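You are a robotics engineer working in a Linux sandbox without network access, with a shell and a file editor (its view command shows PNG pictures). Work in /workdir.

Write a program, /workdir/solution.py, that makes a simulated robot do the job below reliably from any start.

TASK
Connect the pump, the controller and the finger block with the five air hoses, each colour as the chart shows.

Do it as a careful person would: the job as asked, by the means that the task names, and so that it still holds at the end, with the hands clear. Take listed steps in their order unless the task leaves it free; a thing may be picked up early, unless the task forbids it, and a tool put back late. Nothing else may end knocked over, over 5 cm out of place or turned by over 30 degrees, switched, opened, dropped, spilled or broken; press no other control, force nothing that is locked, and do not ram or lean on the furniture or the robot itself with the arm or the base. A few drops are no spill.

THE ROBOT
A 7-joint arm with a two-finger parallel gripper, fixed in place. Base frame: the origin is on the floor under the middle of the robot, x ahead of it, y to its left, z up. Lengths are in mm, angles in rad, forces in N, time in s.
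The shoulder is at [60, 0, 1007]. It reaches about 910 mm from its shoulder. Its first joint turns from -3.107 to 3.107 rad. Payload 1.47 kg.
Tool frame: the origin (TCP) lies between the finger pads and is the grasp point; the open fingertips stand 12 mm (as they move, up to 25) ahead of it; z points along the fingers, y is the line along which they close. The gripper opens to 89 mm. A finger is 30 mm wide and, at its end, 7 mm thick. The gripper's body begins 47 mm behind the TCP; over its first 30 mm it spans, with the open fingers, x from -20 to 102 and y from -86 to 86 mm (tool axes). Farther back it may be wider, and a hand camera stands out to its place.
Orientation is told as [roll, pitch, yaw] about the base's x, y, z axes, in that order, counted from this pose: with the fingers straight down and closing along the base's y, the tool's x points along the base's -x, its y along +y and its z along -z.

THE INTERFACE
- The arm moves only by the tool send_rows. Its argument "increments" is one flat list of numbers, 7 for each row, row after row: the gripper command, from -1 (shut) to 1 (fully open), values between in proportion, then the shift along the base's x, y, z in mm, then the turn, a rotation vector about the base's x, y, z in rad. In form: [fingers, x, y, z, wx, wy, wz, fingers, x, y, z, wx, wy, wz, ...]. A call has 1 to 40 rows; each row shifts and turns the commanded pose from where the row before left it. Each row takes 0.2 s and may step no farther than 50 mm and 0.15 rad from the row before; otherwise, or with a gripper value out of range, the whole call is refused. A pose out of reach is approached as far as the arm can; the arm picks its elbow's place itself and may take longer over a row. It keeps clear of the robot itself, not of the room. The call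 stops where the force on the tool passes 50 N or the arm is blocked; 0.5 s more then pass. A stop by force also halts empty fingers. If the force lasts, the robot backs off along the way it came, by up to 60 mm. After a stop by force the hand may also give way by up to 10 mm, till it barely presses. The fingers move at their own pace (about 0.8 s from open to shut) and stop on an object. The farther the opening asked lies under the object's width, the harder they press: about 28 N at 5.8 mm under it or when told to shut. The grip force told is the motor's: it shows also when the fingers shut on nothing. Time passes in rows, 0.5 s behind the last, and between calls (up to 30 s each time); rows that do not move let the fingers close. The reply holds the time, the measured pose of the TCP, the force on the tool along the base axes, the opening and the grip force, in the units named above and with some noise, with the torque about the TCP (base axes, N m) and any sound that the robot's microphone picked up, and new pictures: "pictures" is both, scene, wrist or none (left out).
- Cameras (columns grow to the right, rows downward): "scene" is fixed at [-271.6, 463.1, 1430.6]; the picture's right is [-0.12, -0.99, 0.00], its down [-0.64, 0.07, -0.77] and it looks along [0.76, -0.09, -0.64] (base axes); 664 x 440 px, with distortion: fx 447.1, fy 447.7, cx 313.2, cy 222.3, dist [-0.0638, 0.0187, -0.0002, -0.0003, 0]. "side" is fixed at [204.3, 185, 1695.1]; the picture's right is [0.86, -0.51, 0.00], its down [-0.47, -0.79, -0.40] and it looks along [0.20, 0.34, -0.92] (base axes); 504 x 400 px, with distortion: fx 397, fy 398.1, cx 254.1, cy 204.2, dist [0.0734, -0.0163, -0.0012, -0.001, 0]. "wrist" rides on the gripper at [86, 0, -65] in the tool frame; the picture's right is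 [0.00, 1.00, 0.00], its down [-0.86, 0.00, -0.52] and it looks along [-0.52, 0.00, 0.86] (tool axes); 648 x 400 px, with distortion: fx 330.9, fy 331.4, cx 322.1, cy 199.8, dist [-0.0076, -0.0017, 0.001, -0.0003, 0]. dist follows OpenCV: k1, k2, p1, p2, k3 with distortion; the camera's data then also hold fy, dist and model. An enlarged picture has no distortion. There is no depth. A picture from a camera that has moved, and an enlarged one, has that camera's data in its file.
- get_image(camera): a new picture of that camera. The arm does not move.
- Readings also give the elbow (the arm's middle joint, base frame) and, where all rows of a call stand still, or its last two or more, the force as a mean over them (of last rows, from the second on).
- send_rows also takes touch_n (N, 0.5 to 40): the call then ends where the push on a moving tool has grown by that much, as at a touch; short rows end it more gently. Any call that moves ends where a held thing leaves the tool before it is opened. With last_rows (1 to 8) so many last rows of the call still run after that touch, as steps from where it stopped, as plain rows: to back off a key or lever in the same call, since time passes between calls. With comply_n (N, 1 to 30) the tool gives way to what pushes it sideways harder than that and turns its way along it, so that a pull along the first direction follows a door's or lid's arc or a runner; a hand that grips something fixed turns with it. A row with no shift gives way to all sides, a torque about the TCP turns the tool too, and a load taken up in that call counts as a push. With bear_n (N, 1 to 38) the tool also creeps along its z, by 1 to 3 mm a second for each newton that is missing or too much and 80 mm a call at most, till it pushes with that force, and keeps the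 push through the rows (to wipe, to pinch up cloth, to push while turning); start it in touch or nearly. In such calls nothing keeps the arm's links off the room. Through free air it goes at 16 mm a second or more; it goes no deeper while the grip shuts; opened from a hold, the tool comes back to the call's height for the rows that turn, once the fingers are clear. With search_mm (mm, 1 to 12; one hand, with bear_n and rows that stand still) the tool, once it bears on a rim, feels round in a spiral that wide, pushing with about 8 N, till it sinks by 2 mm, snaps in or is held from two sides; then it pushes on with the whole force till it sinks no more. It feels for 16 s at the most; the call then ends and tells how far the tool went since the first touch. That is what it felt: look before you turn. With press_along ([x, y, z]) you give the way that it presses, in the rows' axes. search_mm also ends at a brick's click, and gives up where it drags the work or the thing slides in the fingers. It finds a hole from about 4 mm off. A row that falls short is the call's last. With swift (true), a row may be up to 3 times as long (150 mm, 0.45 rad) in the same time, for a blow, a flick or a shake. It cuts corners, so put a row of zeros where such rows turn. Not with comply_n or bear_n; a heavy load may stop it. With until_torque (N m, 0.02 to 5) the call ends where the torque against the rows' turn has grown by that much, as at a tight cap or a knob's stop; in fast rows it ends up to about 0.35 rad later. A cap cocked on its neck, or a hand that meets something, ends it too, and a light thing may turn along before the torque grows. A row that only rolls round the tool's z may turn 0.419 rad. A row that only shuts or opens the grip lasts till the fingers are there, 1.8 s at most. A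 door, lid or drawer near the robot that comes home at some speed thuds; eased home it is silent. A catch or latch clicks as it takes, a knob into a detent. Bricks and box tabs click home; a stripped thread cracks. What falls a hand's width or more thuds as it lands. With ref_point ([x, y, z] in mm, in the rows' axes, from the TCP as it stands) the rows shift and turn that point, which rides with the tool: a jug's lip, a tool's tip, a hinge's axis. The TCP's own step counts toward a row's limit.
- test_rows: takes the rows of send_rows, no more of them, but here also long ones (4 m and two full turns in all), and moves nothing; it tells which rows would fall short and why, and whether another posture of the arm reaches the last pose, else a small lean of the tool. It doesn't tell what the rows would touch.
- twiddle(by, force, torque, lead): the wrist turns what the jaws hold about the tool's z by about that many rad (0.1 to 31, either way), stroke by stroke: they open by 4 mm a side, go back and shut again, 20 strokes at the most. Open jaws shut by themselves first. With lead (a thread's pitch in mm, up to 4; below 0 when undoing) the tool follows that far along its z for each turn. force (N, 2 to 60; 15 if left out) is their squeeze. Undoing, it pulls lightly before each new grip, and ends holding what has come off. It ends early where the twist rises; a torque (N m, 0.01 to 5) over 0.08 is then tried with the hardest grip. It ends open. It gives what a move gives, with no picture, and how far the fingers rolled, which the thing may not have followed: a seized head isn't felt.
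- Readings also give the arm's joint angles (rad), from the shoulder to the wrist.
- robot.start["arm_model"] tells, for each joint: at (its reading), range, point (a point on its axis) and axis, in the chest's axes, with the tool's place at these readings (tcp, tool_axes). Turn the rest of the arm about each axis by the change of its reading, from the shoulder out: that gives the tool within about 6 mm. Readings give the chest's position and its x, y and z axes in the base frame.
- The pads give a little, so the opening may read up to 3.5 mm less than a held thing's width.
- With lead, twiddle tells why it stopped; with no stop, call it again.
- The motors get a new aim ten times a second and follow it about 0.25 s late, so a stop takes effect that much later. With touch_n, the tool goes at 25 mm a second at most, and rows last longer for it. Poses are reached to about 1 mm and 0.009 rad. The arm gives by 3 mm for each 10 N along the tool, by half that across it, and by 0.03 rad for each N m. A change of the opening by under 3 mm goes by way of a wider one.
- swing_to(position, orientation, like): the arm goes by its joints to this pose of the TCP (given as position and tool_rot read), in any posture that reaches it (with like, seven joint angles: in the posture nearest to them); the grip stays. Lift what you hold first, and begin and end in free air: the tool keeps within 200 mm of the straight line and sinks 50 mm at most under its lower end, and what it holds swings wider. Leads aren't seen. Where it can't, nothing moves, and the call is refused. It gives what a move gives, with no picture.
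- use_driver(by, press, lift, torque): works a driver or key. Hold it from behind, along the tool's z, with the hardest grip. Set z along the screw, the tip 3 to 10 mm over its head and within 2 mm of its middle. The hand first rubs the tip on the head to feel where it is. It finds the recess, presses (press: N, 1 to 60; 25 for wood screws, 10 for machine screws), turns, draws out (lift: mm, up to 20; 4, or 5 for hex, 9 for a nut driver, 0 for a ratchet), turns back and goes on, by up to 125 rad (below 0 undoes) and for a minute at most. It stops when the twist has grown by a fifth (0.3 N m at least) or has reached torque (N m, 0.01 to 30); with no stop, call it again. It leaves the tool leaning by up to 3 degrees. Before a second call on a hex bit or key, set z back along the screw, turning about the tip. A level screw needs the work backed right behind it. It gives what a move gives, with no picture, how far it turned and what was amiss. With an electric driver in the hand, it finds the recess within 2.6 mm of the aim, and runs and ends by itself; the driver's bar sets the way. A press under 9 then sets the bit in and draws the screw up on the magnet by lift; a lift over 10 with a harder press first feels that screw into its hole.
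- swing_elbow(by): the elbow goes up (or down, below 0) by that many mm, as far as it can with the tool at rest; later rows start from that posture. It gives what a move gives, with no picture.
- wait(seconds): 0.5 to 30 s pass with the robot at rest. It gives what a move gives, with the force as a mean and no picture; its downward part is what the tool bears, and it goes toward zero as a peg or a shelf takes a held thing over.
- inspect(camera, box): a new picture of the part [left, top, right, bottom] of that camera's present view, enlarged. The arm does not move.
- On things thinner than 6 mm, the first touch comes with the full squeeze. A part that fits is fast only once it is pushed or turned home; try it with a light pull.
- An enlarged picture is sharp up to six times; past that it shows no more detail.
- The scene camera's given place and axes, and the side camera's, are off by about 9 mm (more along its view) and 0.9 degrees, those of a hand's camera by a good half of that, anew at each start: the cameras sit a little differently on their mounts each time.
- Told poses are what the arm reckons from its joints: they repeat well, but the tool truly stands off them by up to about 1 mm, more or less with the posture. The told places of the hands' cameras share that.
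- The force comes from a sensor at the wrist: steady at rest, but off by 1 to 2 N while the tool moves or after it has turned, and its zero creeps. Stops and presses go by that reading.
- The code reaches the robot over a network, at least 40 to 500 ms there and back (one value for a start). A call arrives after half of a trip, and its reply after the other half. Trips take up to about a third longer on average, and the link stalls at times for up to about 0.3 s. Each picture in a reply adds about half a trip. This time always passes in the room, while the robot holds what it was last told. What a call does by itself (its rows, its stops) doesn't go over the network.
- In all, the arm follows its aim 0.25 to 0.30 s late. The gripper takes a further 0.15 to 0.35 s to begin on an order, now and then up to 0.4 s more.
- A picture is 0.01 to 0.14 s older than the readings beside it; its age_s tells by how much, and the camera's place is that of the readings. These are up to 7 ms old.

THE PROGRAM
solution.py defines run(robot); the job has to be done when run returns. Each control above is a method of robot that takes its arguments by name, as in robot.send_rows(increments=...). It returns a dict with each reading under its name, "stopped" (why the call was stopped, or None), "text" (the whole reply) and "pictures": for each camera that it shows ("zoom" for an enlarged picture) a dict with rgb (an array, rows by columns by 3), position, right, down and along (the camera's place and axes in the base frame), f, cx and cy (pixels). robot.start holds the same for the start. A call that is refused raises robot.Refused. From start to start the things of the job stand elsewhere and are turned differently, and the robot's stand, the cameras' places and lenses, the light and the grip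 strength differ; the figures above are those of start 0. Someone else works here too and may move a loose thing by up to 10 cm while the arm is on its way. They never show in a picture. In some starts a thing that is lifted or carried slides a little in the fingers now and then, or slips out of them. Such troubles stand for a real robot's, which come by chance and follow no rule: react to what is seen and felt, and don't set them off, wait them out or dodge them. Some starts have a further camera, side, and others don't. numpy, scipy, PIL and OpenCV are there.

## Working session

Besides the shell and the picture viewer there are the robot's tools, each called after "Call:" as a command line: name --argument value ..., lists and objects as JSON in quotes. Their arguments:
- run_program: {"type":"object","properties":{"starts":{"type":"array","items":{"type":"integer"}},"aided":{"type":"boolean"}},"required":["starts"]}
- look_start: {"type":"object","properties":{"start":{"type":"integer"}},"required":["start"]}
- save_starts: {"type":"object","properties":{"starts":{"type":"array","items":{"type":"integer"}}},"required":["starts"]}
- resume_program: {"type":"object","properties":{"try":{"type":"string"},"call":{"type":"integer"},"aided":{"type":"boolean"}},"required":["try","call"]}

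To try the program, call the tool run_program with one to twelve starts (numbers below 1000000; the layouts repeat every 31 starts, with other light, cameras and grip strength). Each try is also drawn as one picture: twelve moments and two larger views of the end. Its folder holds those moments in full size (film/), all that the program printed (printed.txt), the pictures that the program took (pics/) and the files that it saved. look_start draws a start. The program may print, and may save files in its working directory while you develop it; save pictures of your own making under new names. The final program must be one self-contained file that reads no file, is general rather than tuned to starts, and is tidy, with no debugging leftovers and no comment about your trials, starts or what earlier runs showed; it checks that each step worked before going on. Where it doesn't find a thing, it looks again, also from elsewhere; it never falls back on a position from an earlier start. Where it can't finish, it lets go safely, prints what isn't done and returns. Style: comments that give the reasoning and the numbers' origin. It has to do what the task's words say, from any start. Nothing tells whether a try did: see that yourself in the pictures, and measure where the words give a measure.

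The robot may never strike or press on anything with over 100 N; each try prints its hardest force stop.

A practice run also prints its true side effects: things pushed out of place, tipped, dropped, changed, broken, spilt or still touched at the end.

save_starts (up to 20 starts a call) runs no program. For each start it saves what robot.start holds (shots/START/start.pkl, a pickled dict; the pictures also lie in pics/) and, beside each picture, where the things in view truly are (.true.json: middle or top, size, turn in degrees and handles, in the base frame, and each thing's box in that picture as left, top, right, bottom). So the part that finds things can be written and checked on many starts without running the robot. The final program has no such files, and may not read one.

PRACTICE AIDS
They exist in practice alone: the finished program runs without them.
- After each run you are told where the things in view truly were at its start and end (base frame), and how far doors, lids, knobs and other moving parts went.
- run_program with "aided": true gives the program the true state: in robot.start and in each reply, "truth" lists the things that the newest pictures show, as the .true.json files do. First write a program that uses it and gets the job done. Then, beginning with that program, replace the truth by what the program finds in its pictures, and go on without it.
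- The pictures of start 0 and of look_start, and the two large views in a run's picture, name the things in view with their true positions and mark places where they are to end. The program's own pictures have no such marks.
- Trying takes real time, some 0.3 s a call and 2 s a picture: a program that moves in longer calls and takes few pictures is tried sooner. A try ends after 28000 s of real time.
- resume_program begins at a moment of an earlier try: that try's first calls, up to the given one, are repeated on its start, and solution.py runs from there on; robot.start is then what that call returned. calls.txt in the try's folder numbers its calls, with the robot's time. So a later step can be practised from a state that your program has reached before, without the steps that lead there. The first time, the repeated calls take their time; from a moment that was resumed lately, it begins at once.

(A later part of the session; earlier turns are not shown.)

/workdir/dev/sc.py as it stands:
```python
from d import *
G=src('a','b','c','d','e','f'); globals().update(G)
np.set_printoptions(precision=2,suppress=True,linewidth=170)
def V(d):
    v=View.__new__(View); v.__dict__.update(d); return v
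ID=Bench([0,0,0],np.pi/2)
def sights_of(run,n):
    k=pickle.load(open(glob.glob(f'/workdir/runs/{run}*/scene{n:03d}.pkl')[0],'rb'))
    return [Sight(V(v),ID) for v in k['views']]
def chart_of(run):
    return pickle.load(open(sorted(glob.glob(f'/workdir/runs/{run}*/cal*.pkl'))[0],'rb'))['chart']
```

```bash
cd /workdir; cat dev/src/d_plugs.py dev/src/e_grasp.py
```

```text
# ---------------------------------------------------------------- the plugs, as seen from above

# A plug's parts along its axis, counted from its middle: (rear end, front end, radius).
NOZZLE, BARREL, COLLAR = (12.5, 22.5, 3.0), (-14.5, 12.5, 6.5), (-22.5, -14.5, 4.0)
HOSE_RADIUS = 2.5
SEATED_DEPTH = 10.0    # the whole nozzle goes in
PLUG_MATCH = 0.25      # plugs match their pattern by 0.4 to 0.9, other things by less than 0.1


def plug_axes(heading, rise=0.0, roll=0.0):
    """Columns: towards the nozzle, to the left, up."""
    return Rotation.from_euler("xyz", [roll, -rise, heading + np.pi / 2]).as_matrix()


class Plug:
    """A plug's pose in the bench frame. Its heading is 0 when it points at the boxes; rise lifts the nozzle."""

    def __init__(self, colour, middle, heading=0.0, rise=0.0, score=0.0):
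        self.colour, self.middle, self.score = colour, np.array(middle, float), score
        self.heading, self.rise = heading, rise
        self.axes = plug_axes(heading, rise)
        self.axis = self.axes[:, 0]

    @staticmethod
    def seated(colour, port):
        return Plug(colour, [PORT_U[port], SEATED_DEPTH - NOZZLE[1], PORT_H])

    def along(self, distances):
        return self.middle + np.multiply.outer(distances, self.axis)

    def distance(self, points):
        """How far points are from the plug's surface."""
        offset = points - self.middle
        s = offset @ self.axis
        radial = np.linalg.norm(offset - s[..., None] * self.axis, axis=-1)
        return np.min([np.hypot(np.maximum(radial - radius, 0), np.maximum(np.maximum(rear - s, s - front), 0))
                       for rear, front, radius in (NOZZLE, BARREL, COLLAR)], axis=0)


class Sight:
    """A picture of the bench, in the bench frame, sorted into the five colours."""

    def __init__(self, view, bench):
        self.view = view = view.seen_from(bench.origin, bench.axes)
        rows, columns = view.rgb.shape[:2]
        ground = view.on_level(np.mgrid[:columns:8, :rows:8].T.reshape(-1, 2), 0)
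        on_bench = (ground[:, 1] < 0) & (np.abs(ground[:, 0] - PORT_U.mean()) < 320)
        grey = np.median(view.rgb[::8, ::8].reshape(-1, 3)[on_bench | ~on_bench.any()], axis=0)
        balanced = cv2.GaussianBlur((view.rgb / np.maximum(grey, 1)).astype(np.float32), (0, 0), 0.6)
        colours = colour_maps(balanced)
        coloured = colours.max(2)

        # The boxes and the black fingers hide the bench.
        face = np.r_[np.linspace([-40, 2, 0], [PORT_U[-1] + 40, 2, 0], 12),
                     np.linspace([PORT_U[-1] + 40, 2, BOX_H], [-40, 2, BOX_H], 12)]
        black = ((balanced.max(2) < 0.4) & (coloured < 0.5)).astype(np.float32)
        self.unhidden = 1 - cv2.morphologyEx(black, cv2.MORPH_OPEN, np.ones((15, 15)))
        self.open = cv2.fillPoly(self.unhidden.copy(), [view.project(face).astype(np.int32)], 0)

        # White is what is lighter than the bench around it, however unevenly that is lit. The
        # bench's light is a mean over about 18 mm that gives outliers less and less weight.
        light = balanced.min(2)
        small, plain = (cv2.resize(x, None, fx=0.25, fy=0.25, interpolation=cv2.INTER_AREA)
                        for x in (light, self.open * (coloured < 0.3)))
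        blur, weight = 0.25 * 18 * view.focal[0] / view.place[2], plain
        for _ in range(4):
            around = cv2.GaussianBlur(small * weight, (0, 0), blur) / (cv2.GaussianBlur(weight, (0, 0), blur) + 1e-6)
            weight = plain / (1 + ((small / (around + 1e-3) - 1) / 0.05) ** 2)
        white = np.clip((light / (cv2.resize(around, (columns, rows)) + 1e-3) - 1.04) / 0.14, 0, 1) * (1 - coloured)
        self.colours = np.dstack([colours, white]).astype(np.float32)
        self.others = [cv2.dilate(colours[..., [other for other in range(4) if other not in (colour, YELLOW)]].max(2),
                                  np.ones((2, 2))) for colour in range(len(COLOURS))]

    def outline(self, plug, margin):
        """A mask of the pixels that a plug covers."""
        mask = np.zeros(self.open.shape, np.uint8)
        ring = np.array([plug.axes @ [0, np.cos(a), np.sin(a)] for a in np.arange(12) * np.pi / 6])
        for rear, front, radius in (NOZZLE, BARREL, COLLAR):
            rims = plug.along([rear - margin, front + margin])[:, None] + (radius + margin) * ring
            cv2.fillConvexPoly(mask, cv2.convexHull(self.view.project(rims.reshape(-1, 3)).round().astype(np.int32)), 1)
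        return mask > 0

    def unexplained(self, known):
        """The pixels that show the bench's surroundings, and none of the known plugs."""
        counts = self.open.copy()
        for plug in known:
            counts[self.outline(plug, 1.0)] = 0
        return counts

    def layers(self, colour, known=()):
        """What tells of one colour's plugs: that colour, brass, and whether the pixel counts.

        Pixels that a known plug explains count no longer, and those of another colour's hose count little.
        """
        counts = self.unexplained(known) * (1 - 0.7 * self.others[colour])
        return np.dstack([self.colours[..., colour] * counts, self.colours[..., YELLOW] * counts, counts])


def plug_pattern(s, y, slant, colour):
    """How a plug looks at points s (along) and y (across) of the plane through its axis that faces the camera.

    slant is the cotangent of the angle between its axis and the way to the camera. The result weighs
    the layers of a Sight so that a perfect match sums up to 1 and a bare bench to less than 0.
    """
    def covers(rear, front, radius):
        bulge = abs(slant) * np.sqrt(np.maximum(radius ** 2 - y ** 2, 0))
        return (np.abs(y) < radius) & (s > rear - bulge) & (s < front + bulge)

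    barrel, nozzle, collar = covers(*BARREL), covers(*NOZZLE), covers(*COLLAR)
    hose = covers(COLLAR[0] - 16, COLLAR[0], HOSE_RADIUS) & ~collar
    nozzle, collar = nozzle & (~barrel | (slant > 0)), collar & (~barrel | (slant < 0))
    body = barrel & ~nozzle & ~collar
    around = (np.abs(y) < BARREL[2] + 3) & (s > COLLAR[0] - 12) & (s < NOZZLE[1] + 4) & ~(body | hose | nozzle | collar)
    around = around + 2.0 * ((np.abs(y) < HOSE_RADIUS) & (s > NOZZLE[1] + 3))
    # The hose tells front from rear; the nozzle lies in the shade, and white flanks are as dark as the bench.
    own = body * (1.0 - 0.8 * (colour == WHITE) * (np.abs(y) > 4.5)) + 1.5 * hose * (1.0 - 0.8 * (np.abs(y) > 1.5))
    brass = 2.0 * collar + 0.8 * nozzle
    # Neighbours may lie close by, so colour outside the plug counts only half against it.
    if colour == YELLOW:
        own, brass = own + (brass > 0), np.zeros_like(brass)
    weights = np.stack([2 * own - around - (brass > 0), 2 * brass - (colour != YELLOW) * (0.5 * around + own), -own - brass], -1)
    return (weights / (own + brass).sum()).astype(np.float32)


def fit_plug(plug, sights, layers, height_known=False):
    """Climb from a rough pose to the one that matches the pictures best."""
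    s, y = (grid.ravel() for grid in np.mgrid[-40:36:1.0, -9:9.1:1.0])
    seeing = []
    for sight, layer in zip(sights, layers):
        sight_line = unit(sight.view.place - plug.middle)
        seen = sight.view.sample(layer, plug.along(np.linspace(-20, 20, 9)))[:, 2].mean()
        if seen > 0.3 and sight_line[2] > 0.55:
            slant = sight_line @ plug.axis / np.linalg.norm(np.cross(sight_line, plug.axis))
            seeing.append((sight.view, layer, sight_line, plug_pattern(s, y, slant, plug.colour)))
    if not seeing:
        return Plug(plug.colour, plug.middle, plug.heading, plug.rise, -1.0)

    def match(pose):
        axis = heading_vector(pose[3] + np.pi / 2, pose[4])
        sums = sum((view.sample(layer, pose[:3] + np.outer(s, axis) + np.outer(y, unit(np.cross(axis, line))))
                    * weights).sum(0) for view, layer, line, weights in seeing)
        share = sums.sum() / max(0.1 * len(seeing) - 0.9 * sums[2], 0.9)    # of what could be seen
        # Unless the pictures say otherwise, it lies flat on the bench. Its hose cannot run into the boxes.
        return share - 0.002 * (pose[2] - BARREL[2]) - pose[4] ** 2 - 0.03 * max(pose[1] - 38 * axis[1], 0)

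    pose = np.r_[plug.middle, plug.heading, plug.rise]
    stereo = len(seeing) > 1 and not height_known
    line = np.mean([line / line[2] for _, _, line, _ in seeing], axis=0)
    if not stereo and not height_known:    # one picture tells no height
        pose[:3] -= line * (pose[2] - BARREL[2])
    best = match(pose)
    for size in (2.0, 1.0, 0.5, 0.25):
        for _ in range(8):
            axis, before = heading_vector(pose[3] + np.pi / 2), best
            moves = [np.r_[axis, 0, 0], np.r_[np.cross(axis, UP), 0, 0], np.r_[0, 0, 0, 0.06, 0]]
            if stereo:
                moves += [np.r_[line, 0, 0], np.r_[0, 0, 0, 0, 0.06]]
            for move, sign in itertools.product(moves, (size, -size)):
                trial = pose + sign * move
                trial[2] = max(trial[2], BARREL[2] + 13 * abs(trial[4]))
                score = match(trial)
                if score > best:
                    pose, best = trial, score
            if best == before:
                break
    return Plug(plug.colour, pose[:3], wrap(pose[3]), pose[4], best)


def depth_in_port(sights, colour, port):
    """How deep a plug of this colour sits in a port, or None if none does."""
    s, y = (grid.ravel() for grid in np.mgrid[-34:8:1.0, -9:9.1:1.0])    # the front end may be hidden
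    depths, scores = np.arange(0, SEATED_DEPTH + 3.1, 0.5), []
    plug = Plug.seated(colour, port)
    for sight in sights:
        line = unit(sight.view.place - plug.middle)
        if line[2] > 0.55 and sight.view.sample(sight.unhidden, plug.along(np.arange(-30, 6, 3))).mean() > 0.8:
            layer = np.dstack([sight.colours[..., colour], sight.colours[..., YELLOW], np.ones_like(sight.open)])
            weights = plug_pattern(s, y, line[1] / np.hypot(line[0], line[2]), colour)
            points = plug.along(np.add.outer(depths - SEATED_DEPTH, s)) + np.outer(y, unit(np.cross(plug.axis, line)))
            scores.append((sight.view.sample(layer * sight.unhidden[..., None], points) * weights).sum((1, 2)))
    scores = np.median(scores, axis=0) if scores else -np.ones(1)
    # An empty port scores under -0.6, a plug that is half hidden by a hose over -0.25.
    return depths[scores.argmax()] if scores.max() > -0.42 else None


def find_plugs(sights, colour, count, known, region):
    """Up to so many loose plugs of a colour within a region (u and f from, to), the best match first."""
    cell, half = 2.0, 18
    u, f = np.meshgrid(np.arange(*region[:2], cell), np.arange(*region[2:], cell))
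    x, y = np.meshgrid(*[np.arange(-half, half + 1) * cell] * 2)
    headings = np.arange(-np.pi, np.pi, np.pi / 12)
    patterns = [plug_pattern(y * np.cos(a) - x * np.sin(a), x * np.cos(a) + y * np.sin(a), 0.3, colour) for a in headings]
    found, least = [], PLUG_MATCH + 0.2 * (colour == YELLOW)    # two strands of yellow hose look much like a plug

    def best_at(heights, layers):
        rough = []
        for height in heights:
            plan = sum(sight.view.sample(layer, np.dstack([u, f, np.full_like(u, height)]))
                       for sight, layer in zip(sights, layers))
            plan = cv2.copyMakeBorder(plan / np.maximum(plan[..., 2:], 1), *[half] * 4, cv2.BORDER_CONSTANT)
            for heading, pattern in zip(headings, patterns):
                _, score, _, (column, row) = cv2.minMaxLoc(cv2.matchTemplate(plan, pattern, cv2.TM_CCORR))
                rough.append(Plug(colour, [u[row, column], f[row, column], height], heading, 0.0, score))
        tried = []
        for plug in sorted(rough, key=lambda plug: -plug.score):
            if len(tried) < 3 and all(np.linalg.norm(plug.along(15) - other.along(15)) > 14 for other in tried):
                tried.append(plug)
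        best = max((fit_plug(plug, sights, layers) for plug in tried), key=lambda plug: plug.score)
        turned = fit_plug(Plug(colour, best.along(BARREL[0] + BARREL[1]), best.heading + np.pi, -best.rise), sights, layers)
        return max(best, turned, key=lambda plug: plug.score)

    while len(found) < count:
        layers = [sight.layers(colour, [*known, *found]) for sight in sights]
        best = best_at((7.0, 16.0), layers)    # on the bench, or on top of another plug
        if best.score < least:
            best = best_at((26.0, 37.0, 48.0, 59.0), layers)    # caught on the hoses of seated plugs
        if best.score < least:
            break
        found.append(best)
    return found


# ---------------------------------------------------------------- room for the fingers

REGION = (-240.0, 620.0, -300.0, 0.0)    # u and f, from and to: where plugs can lie
CELL = 1.5
LEVELS = np.array([2.5, 6, 10, 14, 19, 25, 32, 39, 46])    # heights at which hoses are looked for
FINGER_REACH = 23.6    # fingertips ahead of the TCP when nearly shut, by touching the bench
# The hand leans back, or its body would meet the soft fingers that stand on the finger block.
LEAN, LEAST_LEAN, MOST_LEAN = -0.21, -0.15, -0.42
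GRIP_AT = -12.0        # TCP along the plug: the pads then stop 4 mm short of the box
HOSE_LENGTH = 660      # at the most
DRAG_LIFT = 16.0       # a hose is drawn this high, so that the fingertips pass over lying plugs


@functools.lru_cache(maxsize=None)
def hand_points(opening):
    """Points on the undersides of the gripper, in the tool frame: fingertips, the gap between them, the rest."""
    def block(xs, ys, zs):
        return [(x, side * y, z) for x in xs for y in ys for z in zs for side in (-1, 1)]

    inner = opening / 2
    tips = block(np.linspace(-15, 15, 11), inner + np.linspace(0, 7, 4), [FINGER_REACH])
    gap = block(np.linspace(-12, 15, 10), np.arange(1, inner, 2), [FINGER_REACH])
    rest = block([-15, 15], [inner, inner + 7], np.linspace(15, -16, 5))
    rest += block(np.linspace(-8, 8, 5), [inner + 10, inner + 13], [15, 0, -16])
    for z in np.linspace(-20, -47, 8):    # the linkage flares out
        rest += block(np.linspace(-18, 18, 5), [0, np.interp(-z, [18, 47], [inner + 13, 58])], [z])
    rest += block(np.linspace(-20, 102, 14), [0, 12, 25, 40], [-47])
    rest += block([-20, 0, 20], [66], [-70]) + block([-58], [0, 30], [-83, -118])
    return np.array(tips), np.array(gap), np.array(rest)


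def map_values(values, points):
    """Values of a map over the bench (its last two axes) at these points."""
    column = np.clip(np.rint((points[..., 0] - REGION[0]) / CELL).astype(int), 0, values.shape[-1] - 1)
    row = np.clip(np.rint((points[..., 1] - REGION[2]) / CELL).astype(int), 0, values.shape[-2] - 1)
    return values[..., row, column]


class Scene:
    """The loose plugs, and where hoses run, from several pictures."""

    def __init__(self, sights, chart, seated):
        self.sights = sights
        self.seated = [Plug.seated(chart[port], port) for port in seated]
        self.loose = []
< truncated lines 270-322 >
...ace_hose(plug, HOSE_LENGTH)
                path = path[:np.argmax(np.r_[path[:, 0], np.inf] > BENCH_END + 20)]
                if len(path) > 12:
                    way = unit((path[-1] - path[-5]) * [1, 1, 0])
                    ends.append(Plug(plug.colour, path[-1] - COLLAR[0] * way, np.arctan2(-way[0], way[1])))
        return ends


class Room:
    """Heights of what stands in the hand's way, but for one plug and for a stretch of its hose."""

    def __init__(self, scene, but=None, but_hose=None):
        u, f = scene.cells[..., 0], scene.cells[..., 1]
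        self.solid = []
        for margin in (1.0, 3.5):
            top = np.where((f > -margin) & (u > -50) & (u < PORT_U[-1] + 50), BOX_H + margin, -99.0)
            top[(f > 25 - margin) & (np.abs(u - PORT_U[8]) < 65)] = 190    # the soft fingers
            for plug in scene.seated + scene.loose:
                if plug is not but:
                    near = (np.abs(u - plug.middle[0]) < 30) & (np.abs(f - plug.middle[1]) < 30)
                    covered = plug.distance(scene.cells[near] + plug.middle[2] * UP) < margin
                    top[near] = np.maximum(top[near], np.where(covered, plug.middle[2] + BARREL[2], -99.0))
            self.solid.append(top)
        filled = scene.hoses > 0.6
        if but_hose is not None:
            colour, path = but_hose
            own = cv2.polylines(np.zeros(u.shape, np.uint8), [((path[:, :2] - REGION[::2]) / CELL).round().astype(np.int32)],
                                False, 1, round(11 / CELL))
            filled[colour, :, own > 0] = False
        self.hose_top = (filled.any(0) * (LEVELS + HOSE_RADIUS)[:, None, None]).max(0)

    def cost(self, place, axes, opening):
        """How awkward it is to come down to a pose: 0 if all is clear, about 1 with a hose in the way."""
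        tips, gap, rest = (place + points @ axes.T for points in hand_points(opening))
        points = np.r_[tips, gap, rest]
        if (map_values(self.solid[0], points) > points[:, 2]).any():
            return np.inf
        between = map_values(self.hose_top, gap) - gap[:, 2].min()
        return (0.1 * np.sqrt((map_values(self.solid[1], points) > points[:, 2]).sum())
                + 3.0 * np.mean(map_values(self.hose_top, tips) > tips[:, 2])
                + 1.0 * np.mean(map_values(self.hose_top, rest) > rest[:, 2])
                + 1.5 * np.mean(between > 0) + 4.0 * np.mean(between > 12))


class Grasp:
    """A pose of the tool in the bench frame, for gripping a thing whose middle is at target."""

    def __init__(self, target, frame, lean, along, side, opening):
        self.target, self.opening, self.cost = target, opening, 0.0
        self.axes = frame @ tool_axes(0, lean, 0)
        # The fingertips go 7 mm under the thing's middle, or to 1 mm over the bench.
        self.tip_height = max(1.0, target[2] - 7)
        place = target + frame @ [along, side, 0]
        lowest = (place + hand_points(opening)[0] @ self.axes.T)[:, 2].min()
        self.place = place + frame[:, 2] * (self.tip_height - lowest) / frame[2, 2]
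        self.bite = (target - self.place - self.axes @ [15, 0, FINGER_REACH]) @ frame[:, 2]

    def shunned(self, failed):
        """The cost of being like a grasp that failed, and a little for being near one."""
        distances = np.array([np.linalg.norm(self.place - other.place) for other in failed])
        return np.sum(0.4 * np.exp(-distances / 5) + 0.25 * np.exp(-(distances / 25) ** 2))


def barrel_grasps(scene, plug, failed=()):
    """For each twist of the hand against a plug the grasp on its barrel that keeps best clear; the best first."""
    room, found = Room(scene, plug), []
    for twist in (0, -0.12, 0.12, -0.3, 0.3, -0.5, 0.5):
        choices = []
        for opening, side, roll in itertools.product((26, 22, 18, 34, 38), (0, -2, 2, -4, 4), (0, -0.15, 0.15)):
            # The closing fingers turn the plug into line, if they get down on both sides of it.
            slack = opening / 2 - abs(side) - BARREL[2] - 15 * abs(np.sin(twist))
            if 2 <= slack < 10:
                grasp = Grasp(plug.middle, plug_axes(plug.heading + twist, 0.0, roll), LEAN, GRIP_AT, side, opening)
                grasp.cost = (room.cost(grasp.place, grasp.axes, opening) + grasp.shunned(failed)
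                              + 0.5 * abs(twist) + abs(roll) + 0.02 * abs(side) + 0.15 / slack + 0.003 * opening
                              + 0.15 * max(4 - grasp.bite, 0))
                choices += [grasp] * bool(grasp.bite > 2.5 and grasp.cost < np.inf)
        found += sorted(choices, key=lambda grasp: grasp.cost)[:1]
    return sorted(found, key=lambda grasp: grasp.cost)


def hose_grasps(scene, plug, path, failed=()):
    """Grasps on the hose behind a plug, the best first."""
    room, found = Room(scene, None, (plug.colour, path)), []
    for i in range(3, len(path) - 2):
        stretch = path[i - 2:i + 3]
        ahead = stretch[0] - stretch[-1]
        frame = plug_axes(np.arctan2(-ahead[0], ahead[1]))
        middle = np.r_[stretch[:, :2].mean(0), stretch[:, 2].min()]
        choices = []
        for opening, side in ((18, 0), (18, -3), (18, 3), (13, 0)):
            grasp = Grasp(middle, frame, -0.06, -1.5, side, opening)
            grasp.cost = (2 * room.cost(grasp.place, grasp.axes, opening) + grasp.shunned(failed)
                          + 0.02 * abs(side) + 0.5 / opening + 0.004 * 6 * i)
            choices.append(grasp)
        if middle[0] < BENCH_END - 15:
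            found.append(min(choices, key=lambda grasp: grasp.cost))
    return sorted((grasp for grasp in found if grasp.cost < np.inf), key=lambda grasp: grasp.cost)


# ---------------------------------------------------------------- the order of the work

def covering(plug, port, drifts=(0.0,)):
    """From 0 to 1: how badly a plug in this port would be in the way of gripping a loose plug.

    The hand needs 24 mm beside a seated plug, and is at ease with 38. The loose one may yet drift.
    """
    lane = np.add.outer(plug.along([-15, 10])[:, 0], drifts)
    return float(np.clip((38 - max(lane.min() - PORT_U[port], PORT_U[port] - lane.max())) / 16, 0, 1)) ** 2


def crowds(other, plug):
    """Whether another plug lies where a finger has to go."""
    return other is not plug and other.distance(plug.along(np.linspace(-19, 8, 7))).min() < 17


def falling(plug, partner):
    """From 0 to 1: the risk that a plug slides off the bench while its hose's other end goes to a port.

    The hose is stiff enough to push it along its own axis, by up to 80 % of the other end's way forward.
    """
    pushed = 0.8 * max(-partner.middle[1], 0) * max(plug.axis[0], 0)
    return float(np.clip((plug.middle[0] + pushed - BENCH_END + 55) / 40, 0, 1))


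def plan_order(scene, chart, seated, first_cost):
    """The plug and port to do next, such that seated plugs come to cover the fewest loose ones.

    A search over all orders, and over both ways round for each hose.
    """
    loose, ports = scene.loose, [port for port in range(10) if port not in seated]
    over = [scene.lying_over(plug) for plug in loose]
    crowding = [[crowds(other, plug) for other in loose] for plug in loose]
    partners = [[j for j, other in enumerate(loose) if other.colour == plug.colour and j != i] for i, plug in enumerate(loose)]

    @functools.lru_cache(maxsize=None)
    def cover(i, port, partner_port, far_port, waited):
        # Each step may nudge a loose plug a little. When its hose's other end is lifted, the loop
        # springs open by about 15 mm, and the plug follows a carry towards its own side a little.
        drifts, distance = [-2.0 * waited, 2.0 * waited], -loose[i].middle[1]
        if partner_port is not None:
            other = loose[partners[i][0]].middle
            outward = np.sign(loose[i].middle[0] - other[0])
            drifts.append(outward * (15 + 0.15 * max(outward * (PORT_U[partner_port] - other[0]), 0)))
            distance += 0.4 * other[1]
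        elif port in seated and (far_port is None or far_port in seated) and distance > 70:    # this plug's hose is there to be seen
            return min(first_cost[i], 1.0) / 1.5
        # Far from the boxes only the seated plug's hose may come to lie in the way. With its far
        # end in a port too, it lies in a V whose tip is 220 mm from the boxes.
        bend = 0 if far_port is None else np.interp(distance, [50, 220], [0, 0.5]) * (PORT_U[far_port] - PORT_U[port])
        return covering(loose[i], port, np.array(drifts) - bend) * np.interp(distance, [55, 140], [1, 0.5 if bend else 0.35])

    @functools.lru_cache(maxsize=None)
    def rest(left, filled):
        best = (np.inf if left else 0.0, None, None)
        # An end that waits for its turn wanders along the boxes, so finish a hose soon.
        waiting = 0.06 * sum(not any(j in left for j in partners[i]) for i in left)
        taken = {*filled, *seated}
        far = {port: next((other for other in taken - {port} if chart[other] == chart[port]), None) for port in taken}
        for i in left:
            plug = loose[i]
            own = next((port for port in filled if chart[port] == plug.colour), None)
            if filled:
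                trouble = (max(0.1, *(1.5 * cover(i, port, own, far[port], min(len(filled), 4)) for port in taken))
                           + 0.7 * any(crowding[i][j] for j in left))
            else:
                trouble = first_cost[i]
            trouble += waiting + sum(2 * falling(loose[j], plug) for j in partners[i] if j in left)
            first_end = any(j in left for j in partners[i])
            free = [port for port in ports if chart[port] == plug.colour and port not in filled]
            for port in free:
                # A long carry swings the hose about, and with it the loose hoses that lie on it.
                way = abs(PORT_U[port] - plug.middle[0]) / 200
                cost = trouble + (0.3 if first_end else 0.05) * way ** 2
                cost += 0.3 * (0.3 + way) * any(loose[j].colour in over[i] for j in left)
                # Ends that change sides twist the loop, which then hooks other hoses.
                if first_end and (plug.middle[0] < loose[partners[i][0]].middle[0]) != (port == free[0]):
                    cost += 0.4
                cost += rest(left - {i}, filled | {port})[0]
                best = min(best, (cost, i, port), key=lambda choice: choice[0])
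        return best

    _, i, port = rest(frozenset(range(len(loose))), frozenset())
    return loose[i], port


def lying_cost(scene, room, plug, moved, chart, coming):
    """How bad a place it is for a plug to be moved to. coming are the ports that are about to be filled."""
    grasp = Grasp(moved.middle, moved.axes, LEAN, GRIP_AT, 0, 26)
    others = [other for other in scene.loose if other is not plug]
    if not (-130 < moved.middle[0] < BENCH_END - 20 and moved.middle[1] > -240):
        return np.inf
    return (min(room.cost(grasp.place, grasp.axes, 26), 3.0)
            + 1.5 * any(crowds(moved, other) or crowds(other, moved) for other in others)
            + 3.0 * max((covering(moved, port) for port in coming), default=0)
            + 0.4 * max(covering(moved, port) for port in range(10) if chart[port] != plug.colour)
            + sum(falling(moved, other) for other in others if other.colour == plug.colour)
            + sum((plug.middle[0] < other.middle[0]) != (moved.middle[0] < other.middle[0])    # a twisted loop
                  for other in others if other.colour == plug.colour)
            + 0.3 * moved.heading ** 2)


def parking_place(scene, plug, chart, coming, heading=0.0, near=None):
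    """Where best to lay a plug that is gripped by its barrel: near where it lay, or near another place."""
    room = Room(scene, plug, (plug.colour, scene.trace_hose(plug)))
    near = plug.middle if near is None else near
    places = [Plug(plug.colour, [u, f, BARREL[2]], heading) for u in np.arange(-100, BENCH_END - 25, 5)
              for f in np.clip(near[1] + np.array([0, -25, -50, 25]), -170, -45) if abs(u - near[0]) < 200]
    return min(places, key=lambda moved: lying_cost(scene, room, plug, moved, chart, coming)
               + 0.003 * np.linalg.norm(moved.middle - near))


def after_drag(plug, pivot, grip, shift):
    """Where a plug comes to rest when its hose is gripped, moved by shift, and let go.

    The hose is springy. It straightens from its loop through the place where it was let go, and takes
    back a third of a move along itself, or the first 40 mm if it was pressing the plug against a box.
    """
    strand, length = unit((grip + shift - pivot) * [1, 1, 0]), np.linalg.norm(plug.middle - grip)
    back = np.linalg.norm(grip - pivot) - np.linalg.norm(grip + shift - pivot)
    length += max(back / 3, min(back, 40) if plug.along(NOZZLE[1])[1] > -6 else -np.inf)
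    middle = grip + shift + length * strand
    middle[1:] = min(middle[1], -NOZZLE[1] - 1), BARREL[2]
    return Plug(plug.colour, middle, np.arctan2(-strand[0], strand[1]))


def best_drag(scene, plug, chart, coming, failed, shortest):
    """The cost, the grasp on its hose and the shift of the hand that best draw a plug clear, or None."""
    path = scene.trace_hose(plug, 220)
    pivot = plug.middle + 270 * unit(path[-1] - plug.middle)    # the loop, half the hose's length away
    room = Room(scene, plug, (plug.colour, path))
    partners = [other for other in scene.seated + scene.loose
                if other.colour == plug.colour and np.linalg.norm(other.middle - plug.middle) > 1]
    best = (np.inf, None, None)
    for grasp in hose_grasps(scene, plug, path[:26], failed)[:5]:
        back = np.arctan2(*(grasp.target - plug.middle)[1::-1])
        across = heading_vector(back + np.pi / 2)
        inward = sum(np.sign(across @ (other.middle - plug.middle)) for other in partners)
        for turn, distance in itertools.product(np.radians(np.arange(-100, 101, 20)), (30, 40, 50, 65, 80, 100, 125, 150)):
            shift = distance * heading_vector(back + turn)
            hand = grasp.place + shift
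            # A move that closes the loop tends to spring back.
            cost = grasp.cost + 0.003 * distance + 0.5 * max(inward * np.sin(turn), 0)
            if distance < shortest or cost > best[0] or hand[1] < REGION[2] or hand[0] > BENCH_END - 15:
                continue
            cost += np.mean([lying_cost(scene, room, plug, after_drag(plug, pivot, grasp.target, shift + error * across),
                                        chart, coming) for error in np.array([-1, 0, 1]) * (3 + 0.04 * distance)])
            if cost < best[0]:
                cost += 0.5 * max(room.cost(grasp.place + share * shift + DRAG_LIFT * UP, grasp.axes, 6)
                                  for share in np.linspace(0.2, 1, 5))
                cost += 0.5 * min(room.cost(hand + 4 * UP, grasp.axes, 13), 2.0)
                best = min(best, (cost, grasp, shift), key=lambda drag: drag[0])
    return best if best[1] else None
```

```bash
cd /workdir; cat dev/src/a_base.py dev/src/f_hand.py dev/src/y_dev.py
```

```text
import collections
import functools
import itertools

import cv2
import numpy as np
from scipy.ndimage import gaussian_filter
from scipy.optimize import least_squares
from scipy.signal import find_peaks
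from scipy.spatial.transform import Rotation

UP = np.array([0.0, 0.0, 1.0])

# The three boxes are screwed down side by side, with their ports in one row.
# Distances along the row, from the pump's AIR port, triangulated from pictures.
PORT_NAMES = ["AIR", "VAC", "P", "V", "1", "2", "3", "A", "B", "C"]
PORT_U = np.array([0.0, 44, 139, 181, 231, 273, 315, 405, 447, 489])
PORT_H = 45.0          # height of the ports over the bench
BOX_H = 90.0           # height of the boxes
BENCH_END = 550.0      # the bench ends just past the finger block
FULL_OPEN = 88.8


class GiveUp(Exception):
    """The job cannot go on."""


# ---------------------------------------------------------------- geometry

def unit(v):
    return v / np.linalg.norm(v, axis=-1, keepdims=True)


def heading_vector(heading, rise=0.0):
    return np.array([np.cos(heading) * np.cos(rise), np.sin(heading) * np.cos(rise), np.sin(rise)])


def wrap(angle):
    return (angle + np.pi) % (2 * np.pi) - np.pi


def tool_axes(roll, pitch, yaw):
    return Rotation.from_euler("xyz", [roll, pitch, yaw]).as_matrix() @ np.diag([-1.0, 1, -1])


def turn_between(start, end):
    return Rotation.from_matrix(end @ start.T).as_rotvec()


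class View:
    """A picture with its camera's place and axes (columns: right, down, along)."""

    def __init__(self, picture):
        self.rgb = np.asarray(picture["rgb"])
        self.place = np.array(picture["position"], float)
        told = np.array([picture[k] for k in ("right", "down", "along")], float).T
        self.axes = Rotation.from_matrix(told).as_matrix()
        self.focal = np.array([picture["f"], picture.get("fy", picture["f"])], float)
        self.centre = np.array([picture["cx"], picture["cy"]], float)
        self.dist = np.array(picture.get("dist", np.zeros(5)), float)

    def changed(self, place, axes):
        view = View.__new__(View)
        view.__dict__.update(self.__dict__, place=place, axes=axes)
        return view

    def seen_from(self, origin, axes):
        """The same view, told in another frame."""
        return self.changed(axes.T @ (self.place - origin), axes.T @ self.axes)

    def project(self, points):
        local = (np.asarray(points) - self.place) @ self.axes
        depth = np.maximum(local[..., 2], 1.0)
        x, y = np.clip(local[..., 0] / depth, -2, 2), np.clip(local[..., 1] / depth, -2, 2)
        k1, k2, p1, p2, k3 = self.dist
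        r2 = x * x + y * y
        radial = 1 + r2 * (k1 + r2 * (k2 + r2 * k3))
        bent = np.stack([x * radial + 2 * p1 * x * y + p2 * (r2 + 2 * x * x),
                         y * radial + 2 * p2 * x * y + p1 * (r2 + 2 * y * y)], -1)
        return bent * self.focal + self.centre

    def shows(self, points):
        pixels = self.project(points)
        return ((pixels >= 0) & (pixels <= np.array(self.rgb.shape[1::-1]) - 1)).all(-1)

    def rays(self, pixels):
        matrix = np.array([[self.focal[0], 0, self.centre[0]], [0, self.focal[1], self.centre[1]], [0, 0, 1]])
        flat = cv2.undistortPoints(np.array(pixels, float).reshape(-1, 1, 2), matrix, self.dist)[:, 0]
        return unit(np.c_[flat, np.ones(len(flat))] @ self.axes.T)

    def on_level(self, pixels, height):
        rays = self.rays(pixels)
        return self.place + rays * (height - self.place[2]) / np.minimum(rays[:, 2:], -1e-3)

    def sample(self, image, points, outside=0.0):
        """Values of an image of this view's size where the points show."""
        pixels = self.project(points).astype(np.float32)
        shape = pixels.shape[:-1]
        flat = pixels.reshape(-1, 2)
        width = 1024    # remap takes fewer than 32768 rows and columns
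        padded = np.resize(flat, (-(-len(flat) // width) * width, 2)).reshape(-1, width, 2)
        values = cv2.remap(image, padded, None, cv2.INTER_LINEAR,
                           borderMode=cv2.BORDER_CONSTANT, borderValue=[outside] * 4)
        return values.reshape(-1, *image.shape[2:])[:len(flat)].reshape(*shape, *image.shape[2:])


# ---------------------------------------------------------------- the arm

class Kinematics:
    """The arm's joints, to choose postures that keep clear of the joint limits.

    With the camera on the robot's side of the hand, the last joint works near one of its ends
    (+-175 degrees), and it cannot change ends with a hose in the hand. Swinging the elbow aside,
    as the robot does by itself at a limit, wins up to 45 degrees.
    """

    def __init__(self, start):
        model = start["arm_model"]
        chest, chest_axes = np.array(start["chest position"]), np.array(start["chest axes"]).T
        self.at, self.range = np.array(model["at"]), np.array(model["range"])
        self.points = chest + np.array(model["point"]) @ chest_axes.T
        self.shoulder = self.points[0]
        self.axes = unit(np.array(model["axis"]) @ chest_axes.T)
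        self.tcp = chest + chest_axes @ model["tcp"]
        self.tool = Rotation.from_matrix(chest_axes @ np.array(model["tool_axes"]).T).as_matrix()

    def forward(self, joints):
        """The tool's place and axes, the Jacobian (decimetres and radians), and the elbow's place."""
        turn, shift, points, axes = np.eye(3), np.zeros(3), [], []
        steps = Rotation.from_rotvec(self.axes * (joints - self.at)[:, None]).as_matrix()
        for point, axis, step in zip(self.points, self.axes, steps):
            points.append(turn @ point + shift)
            axes.append(turn @ axis)
            shift, turn = shift + turn @ (point - step @ point), turn @ step
        tcp = turn @ self.tcp + shift
        return tcp, turn @ self.tool, np.c_[np.cross(axes, tcp - np.array(points)) / 100, axes].T, points[3]

    def solve(self, place, axes, joints):
        """The joint angles next to these that reach a pose, or None."""
        for _ in range(30):
            tcp, tool, jacobian, _ = self.forward(joints)
            error = np.r_[(place - tcp) / 100, turn_between(tool, axes)]
            if np.linalg.norm(error) < 2e-3:
                return joints
            step = jacobian.T @ np.linalg.solve(jacobian @ jacobian.T + 1e-3 * np.eye(6), error)
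            joints = joints + step / max(1, np.abs(step).max() / 0.4)
        return None

    def azimuth(self, place):
        return np.arctan2(*(place - self.shoulder)[1::-1])

    def posture(self, pose, end):
        """How far at least the elbow swings aside for a pose with the last joint near one end, and the joint angles."""
        azimuth = self.azimuth(pose[0])
        joints = np.array([azimuth, 0.5, 0, 1.9, 0, 0.7, end * np.pi])
        for _ in range(30):
            joints = self.solve(*pose, joints)
            if joints is None:
                break
            _, _, jacobian, elbow = self.forward(joints)
            aside = abs((elbow - self.shoulder) @ heading_vector(azimuth + np.pi / 2))
            # More than 60 degrees wins next to nothing, and farther back the elbow meets the robot's stand.
            if aside > 255 or elbow[0] < self.shoulder[0] - 140:
                break
            if np.minimum(joints - self.range[:, 0], self.range[:, 1] - joints).min() > 0.05:
                return aside, joints
            swing = np.linalg.svd(jacobian)[2][-1]    # the motion that leaves the tool where it is
            joints = joints - 0.15 * end * np.sign(swing[6]) * swing
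        return np.inf, None

    def best_end(self, poses, now):
        """The end from which all the poses are reached most easily, the present one if it does well enough, or None."""
        strain = {end: max(self.posture(pose, end)[0] for pose in poses) + 150 * (end * now[6] < 0) for end in (-1, 1)}
        end = min(strain, key=strain.get)
        return end if strain[end] < np.inf else None


class Shot:
    """A picture of the hand camera, with its place as told and with how that depends on the robot's errors.

    The errors are a shift and a turn of the camera on its mount, and an offset of each joint's reading.
    """

    def __init__(self, picture, tcp, jacobian):
        self.told = view = View(picture)
        lever = np.cross(jacobian[3:].T, view.place - tcp).T
        self.shifts = np.c_[view.axes, np.zeros((3, 3)), 100 * jacobian[:3] + lever]
        self.turns = np.c_[np.zeros((3, 3)), view.axes, jacobian[3:]]

    def view(self, errors):
        return self.told.changed(self.told.place + self.shifts @ errors,
                                 Rotation.from_rotvec(self.turns @ errors).as_matrix() @ self.told.axes)


class Arm:
    """Moves to absolute poses in the base frame and keeps the last readings, corrected for the known errors."""

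    def __init__(self, robot):
        self.robot = robot
        self.kinematics = Kinematics(robot.start)
        self.opening = FULL_OPEN
        self.heard = ""
        self.free_height = -np.inf    # over this the hand may spin round
        self.errors = np.zeros(13)    # see Shot
        self.aim, self.aim_axes = np.array(robot.start["position"], float), tool_axes(*robot.start["tool_rot"])
        self.shift_error, self.turn_error = np.zeros(3), np.eye(3)
        self.read(robot.start)
        self.camera = self.shot().told.seen_from(self.place, self.axes)    # in the tool frame

    def read(self, reply):
        self.reply = reply
        self.joints = np.array(reply["joint angles"], float)
        self.jacobian = self.kinematics.forward(self.joints)[2]
        self.force = np.array(reply.get("mean force", reply["force"]), float)
        self.width = reply["width"]
        self.heard += " " + str(reply.get("heard", ""))
        self.correct(self.errors)

    def correct(self, errors):
        """Work out where the tool, and the robot's aim for it, truly are."""
        off = self.jacobian @ errors[6:]
        shift, turn = 100 * off[:3], Rotation.from_rotvec(off[3:]).as_matrix()
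        self.place, self.axes = self.reply["position"] + shift, turn @ tool_axes(*self.reply["tool_rot"])
        self.aim, self.aim_axes = self.aim + shift - self.shift_error, turn @ self.turn_error.T @ self.aim_axes
        self.errors, self.shift_error, self.turn_error = errors, shift, turn

    def move(self, place=None, axes=None, opening=None, step=45.0, rest=0, via=(), picture=False, **options):
        """Go in straight lines through the poses in via to a pose. True if the arm got there."""
        if opening is not None:
            self.opening = opening
        grip = float(np.clip(2 * self.opening / FULL_OPEN - 1, -1, 1))
        goal = (self.aim if place is None else np.array(place, float), self.aim_axes if axes is None else axes)
        rows, start = [], self.aim
        for place, axes in (*via, goal):
            change = np.r_[place - self.aim, turn_between(self.aim_axes, axes)]
            count = int(max(np.linalg.norm(change[:3]) / step, np.linalg.norm(change[3:]) / 0.14)) + 1
            rows += [[grip, *(change / count).tolist()]] * count
            self.aim, self.aim_axes = place, axes
        rows += [[grip] + [0.0] * 6] * rest
        for first in range(0, len(rows), 40):
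            shown = "wrist" if picture and first + 40 >= len(rows) else "none"
            self.read(self.robot.send_rows(increments=sum(rows[first:first + 40], []), pictures=shown, **options))
            if self.reply["stopped"]:
                break
        if self.reply["stopped"] and "touch_n" in options and not via:
            # After a touch the robot's aim stays on the line, as far along as the tool got.
            line = unit(self.aim - start)
            self.aim = start + line * (line @ (self.place - start))
        strayed = (np.linalg.norm(self.place - self.aim) > (10 if "touch_n" in options else 4)
                   or np.linalg.norm(turn_between(self.axes, self.aim_axes)) > 0.06)
        if strayed or (self.reply["stopped"] and "touch_n" not in options):
            self.aim, self.aim_axes = self.place, self.axes
        return not (self.reply["stopped"] or strayed)

    def swing(self, pose, end):
        """Go by the joints to over a pose. The hand spins and sways on the way, so both ends are high up."""
        place = np.r_[pose[0][:2], max(pose[0][2], self.free_height)]
        turned = [Rotation.from_euler("z", end * turn).as_matrix() @ pose[1] for turn in (0, 0.25, 0.5, 0.75)]
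        postures = [(*self.kinematics.posture((place, axes), end), axes) for axes in turned]
        _, joints, axes = next((posture for posture in postures if posture[0] < 150), postures[-1])
        for turn in (0, 0.5 * np.sign(self.joints[6])):    # a wrist at its end can keep the arm from rising
            if self.aim[2] < self.free_height - 5:
                self.move(np.r_[self.aim[:2], self.free_height], Rotation.from_euler("z", turn).as_matrix() @ self.aim_axes)
        if joints is None or self.place[2] < self.free_height - 20:
            return False
        angles = Rotation.from_matrix(axes @ np.diag([-1.0, 1, -1])).as_euler("xyz")
        try:
            self.read(self.robot.swing_to(position=place.tolist(), orientation=angles.tolist(), like=joints.tolist()))
        except self.robot.Refused:
            return False
        self.aim, self.aim_axes = ((self.place, self.axes) if self.reply["stopped"]
                                   else (place + self.shift_error, self.turn_error @ axes))
        return not self.reply["stopped"]

    def prepare(self, poses):
        """Take a posture that reaches all these poses, by a swing to the first if need be. False if there is none."""
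        end = self.kinematics.best_end(poses, self.joints)
        if end is None:
            return False
        # Close to the robot the first and third joints can wind up against each other.
        wound = abs(self.joints[0] - self.kinematics.azimuth(self.place)) > 1.6
        return (end * self.joints[6] > 0 and not wound) or self.swing(poses[0], end)

    def travel(self, pose, **options):
        """Go through free air to a pose, or as near as the arm gets."""
        self.prepare([pose])
        if not self.move(*pose, **options) and not self.reply["stopped"]:    # the straight way may be a dead end
            end = self.kinematics.best_end([pose], self.joints)
            if end and self.swing(pose, end):
                self.move(*pose, **options)

    def shot(self):
        """The hand camera's picture of the last reply, or a new one."""
        pictures = self.reply.get("pictures") or {}
        if "wrist" not in pictures:
            pictures = self.robot.get_image(camera="wrist")["pictures"]
        return Shot(pictures["wrist"], self.place, self.jacobian)

    def zoom(self, point, times):
        """An enlarged view of the hand camera around a point in the base frame."""
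        size = np.array(self.camera.rgb.shape[1::-1])
        half = size / times / 2
        pixel = self.camera.project(self.axes.T @ (point - self.place) - self.camera.axes @ self.errors[:3])
        middle = np.clip(pixel, half, size - half)
        box = [int(round(x)) for x in (*(middle - half), *(middle + half))]
        picture = self.robot.inspect(camera="wrist", box=box)["pictures"]["zoom"]
        return Shot(picture, self.place, self.jacobian).view(self.errors)

    def camera_pose(self, eye, yaw, pitch, roll=0.0):
        """The tool's pose that puts the hand camera at eye."""
        axes = tool_axes(roll, pitch, yaw)
        return eye - axes @ self.camera.place, axes


# ---------------------------------------------------------------- the held plug and its port, close up

def circle(at, radius, span, count):
    """Points and tangents of an arc round the x axis, span to either side of its top."""
    angles = np.radians(np.linspace(-span, span, count))
    return np.array([[(at, radius * np.sin(a), radius * np.cos(a)), (0, np.cos(a), -np.sin(a))] for a in angles])


def fit_edges(view, place, axes, edges, ranges, spread):
    """Lay a model's edges on those of a picture. Gives its place, its axes and the match (0 to 1).

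    The model may shift along the line of sight, to the left and up in the picture, tilt and turn.
    ranges are the values of these five to try first; spread is how far each is expected to be off.
    """
    line = unit(place - view.place)
    left = unit(axes[:, 1] - line * (line @ axes[:, 1]))
    shifts = np.array([line, left, np.cross(line, left)])
    points = edges[:, 0] @ axes.T
    tangents = unit(view.project(place + points + 0.1 * edges[:, 1] @ axes.T) - view.project(place + points))
    scale = view.focal[0] / np.linalg.norm(place - view.place)    # pixels a mm

    def matches(slopes, changes):
        turns = Rotation.from_rotvec(changes[:, 3:] @ axes[:, 1:].T).as_matrix()
        slope = view.sample(slopes, (place + changes[:, :3] @ shifts)[:, None] + points @ turns.transpose(0, 2, 1))
        across = slope[..., :3] * tangents[:, 1:] - slope[..., 3:] * tangents[:, :1]
        return np.tanh(np.linalg.norm(across, axis=-1)).mean(1) - 0.01 * ((changes / spread) ** 2).sum(1)

    changes = np.array(list(itertools.product(*ranges)), float)
    steps = np.array(list(itertools.product(*[(-1, 0, 1) if len(tried) > 1 else (0,) for tried in ranges])))
    for blur in (0.35, 0.18, 0.1):    # mm
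        image = cv2.GaussianBlur(np.sqrt(view.rgb.astype(np.float32)), (0, 0), blur * scale)
        slopes = np.dstack(np.gradient(image, axis=(1, 0))) * np.float32(blur * scale)
        scores = np.concatenate([matches(slopes, part) for part in np.array_split(changes, len(changes) // 3000 + 1)])
        best = changes[scores.argmax()]
        for size in (1.0, 1.0, 1.0, 0.5, 0.5, 0.5, 0.25, 0.25):
            changes = best + steps * size * blur * np.array([4, 1, 1, 0.08, 0.05])
            scores = matches(slopes, changes)
            best = changes[scores.argmax()]
    return place + best[:3] @ shifts, Rotation.from_rotvec(best[3:] @ axes[:, 1:].T).as_matrix() @ axes, scores.max()


def plug_rims():
    """The edges of a plug that show from behind and above, counted from the barrel's rear end."""
    sides = [[(s, side * COLLAR[2], 0), (1, 0, 0)] for side in (-1, 1) for s in np.linspace(COLLAR[0] + 1, COLLAR[1], 5)]
    # The barrel's ends are chamfered by 0.8 mm, the collar's by 0.3 mm.
    edges = np.r_[circle(BARREL[1] - 0.8, BARREL[2], 70, 24), circle(BARREL[0], BARREL[2] - 0.8, 125, 36),
                  circle(COLLAR[1], COLLAR[2], 70, 12), circle(COLLAR[0], COLLAR[2] - 0.3, 120, 24), sides]
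    edges[:, 0, 0] -= BARREL[0]    # tilting about the barrel's rear end keeps a fit's values apart
    return edges


def find_held_plug(view, middle, axes):
    """The pose of the plug between the fingers, from where it is expected.

    The camera sees it from behind: the rims' sizes give its distance, the space between them its tilt.
    """
    ranges = (np.arange(-9, 10, 3), np.arange(-1.5, 2, 0.75), np.arange(-7, 7.1, 0.5), np.arange(-0.39, 0.4, 0.03), (-0.01, 0.01))
    rear, axes, match = fit_edges(view, middle + BARREL[0] * axes[:, 0], axes, plug_rims(), ranges, [6, 2, 5, 0.25, 0.03])
    return rear - BARREL[0] * axes[:, 0], axes, match


def find_port(view, port):
    """The middle of a port in the bench frame, from the rims of its hole and of its ring."""
    edges = np.r_[circle(0, 3.5, 174, 30), circle(0, 9.0, 45, 12)]
    across = np.arange(-4, 4.1, 0.4)
    place, _, match = fit_edges(view, np.array([PORT_U[port], 0, PORT_H]), plug_axes(0.0), edges,
                                ((0,), across, across, (0,), (0,)), [1, 2, 2, 1, 1])
    return place + (place - view.place) * place[1] / (view.place[1] - place[1]), match


def find_gap(view, port):
    """How far a plug in a port stands out from its seat, measured against the port's ring in the same picture."""
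    across = np.arange(-5, 5.1, 0.4)
    mouth, axes, ring_match = fit_edges(view, np.array([PORT_U[port], 0, PORT_H]), plug_axes(0.0), circle(0, 9.0, 110, 36),
                               ((0,), across, across, (0,), (0,)), [1, 3, 3, 1, 1])
    seat = mouth + (BARREL[0] - BARREL[1]) * axes[:, 0]
    rear, _, match = fit_edges(view, seat, axes, plug_rims(), ((0,), across[9:17], across, (0,), (-0.04, 0, 0.04)), [1, 2, 5, 1, 0.1])
    ray = rear - view.place
    log("gap", PORT_NAMES[port], (mouth - [PORT_U[port], 0, PORT_H]).round(1), "%.2f %.2f" % (ring_match, match), (seat - rear - ray * (seat - rear)[2] / ray[2]).round(2))
    return (seat - rear - ray * (seat - rear)[2] / ray[2])[1]


import sys, os, pickle, time
sys.path.insert(0, '/workdir/dev')
import vis
np.set_printoptions(suppress=True, linewidth=200, legacy='1.25') if int(np.__version__[0]) > 1 else np.set_printoptions(suppress=True, linewidth=200)
_n = [0]; _calls = [0, 0.0]; _t0 = time.time(); _scenes = []
def log(*a):
    with open('log.txt', 'a') as f: print('[%d %.0f %.0f]' % (_calls[0], _calls[1], time.time() - _t0), *a, file=f)
def _plain(v):
    if isinstance(v, (View, Bench, Plug, Grasp)): return dict(v.__dict__)
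    return v
def keep(name, **k):
    _n[0] += 1
    if name == 'draw' or name == 'scene' and k['missing']:
        sc = k['scene']
        _scenes.append(vis.draw(globals(), sc, k.get('grasps', ()), 0.85, k.get('paths', ())))
        cv2.putText(_scenes[-1], str(_calls[0]), (3, 20), 0, .6, (255, 0, 255), 1)
        from mont import mont
        mont(_scenes, 3, 'scenes.png')
    if name == 'draw': return
    if name == 'scene': k = dict(views=[s.view.__dict__ for s in k['scene'].sights], call=_calls[0], errors=k['errors'])
    pickle.dump({a: _plain(v) for a, v in k.items()}, open('%s%03d.pkl' % (name, _calls[0]), 'wb'))
class _Cap(Exception): pass
class _Robot:
    def __init__(s, r): s._r = r; s.start = r.start; s.Refused = r.Refused
    def __getattr__(s, name):
        def call(**k):
            _calls[0] += 1
            if os.path.exists('/workdir/dev/stop') or time.time() - _t0 > float(open('/workdir/dev/cap.txt').read()): raise _Cap()
            r = getattr(s._r, name)(**k)
            _calls[1] = r.get('time', _calls[1])
            if name == 'swing_to': log('swing', np.round(k['like'], 2))
            with open('replies.txt', 'a') as f:
                print(_calls[0], name, len(k.get('increments', [])) // 7, {a: v for a, v in k.items() if a != 'increments'}, [r.get(a) for a in ('time', 'position', 'tool_rot', 'force', 'width', 'joint angles', 'heard', 'stopped')], file=f)
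            if r.get('stopped') and 'as much as was asked' not in r['stopped']: log('STOP', r['stopped'])
            [log('TEXT', l[:200]) for l in r.get('text', '').split('\n') if 'short' in l or 'reach' in l]
            if r.get('heard') and r['heard'] != 'snap': log('HEARD', r['heard'])
            return r
        return call
_run = run
def run(robot):
    if robot.start.get('time', 0) > 1:
        import glob
        src = open('/workdir/dev/resume.txt').read().strip()
        c = pickle.load(open(sorted(glob.glob('/workdir/' + src + '/cal*.pkl'))[0], 'rb'))
        init = Job.__init__
        def init2(self, r):
            init(self, r); self.bench = Bench(c['bench']['origin'], c['bench']['heading']); self.calibration = Calibration(self.bench); self.calibration.seen = c['seen']; self.sights([]); self.arm.free_height = self.bench.origin[2] + 200; self.chart = c['chart']; self.clicked = set(eval(open('/workdir/dev/clicked.txt').read()))
        Job.__init__ = init2; Job.find_bench = Job.find_chart = lambda s: None
        if os.path.exists('/workdir/dev/hook.py'): exec(open('/workdir/dev/hook.py').read(), globals())
    try: _run(_Robot(robot))
    except _Cap: print('dev cap')
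    log('end')
```

```bash
cd /workdir/dev; cat mos.py; python3 mos.py 025_start114 115 130 259 436 531 631 692 764
```

```text
from sc import *
def mosaic(S,k=1.0,h=3):
    u,f=np.meshgrid(np.arange(-120,600,1/k),np.arange(10,-380,-1/k)); P=np.dstack([u,f,np.full_like(u,h)])
    best=np.full(u.shape,-1e9); im=np.zeros(u.shape+(3,),np.uint8)
    for s in S:
        v=s.view; ok=v.sample(s.unhidden,P)>0.9; w=np.where(ok,-np.abs(u-v.place[0]),-1e9)
        g=v.rgb.astype(np.float32); g=np.clip(g/np.median(g.reshape(-1,3),0)*130,0,255).astype(np.uint8)
        m=w>best; im[m]=v.sample(g,P)[m]; best=np.maximum(best,w)
    for x in PORT_U: cv2.circle(im,(int((x+120)*k),int(10*k)),3,(255,0,255),-1)
    return im
if __name__=='__main__':
    run=sys.argv[1]; ns=[int(a) for a in sys.argv[2:]] or [int(f[-7:-4]) for f in sorted(glob.glob(f'/workdir/runs/{run}*/scene[0-9]*.pkl'))]
    ims=[]
    for n in ns:
        im=mosaic(sights_of(run,n),0.8); cv2.putText(im,str(n),(3,20),0,.6,(255,0,255),2); ims.append(im)
    mont(ims,3,'/workdir/dev/v/a.png')
```

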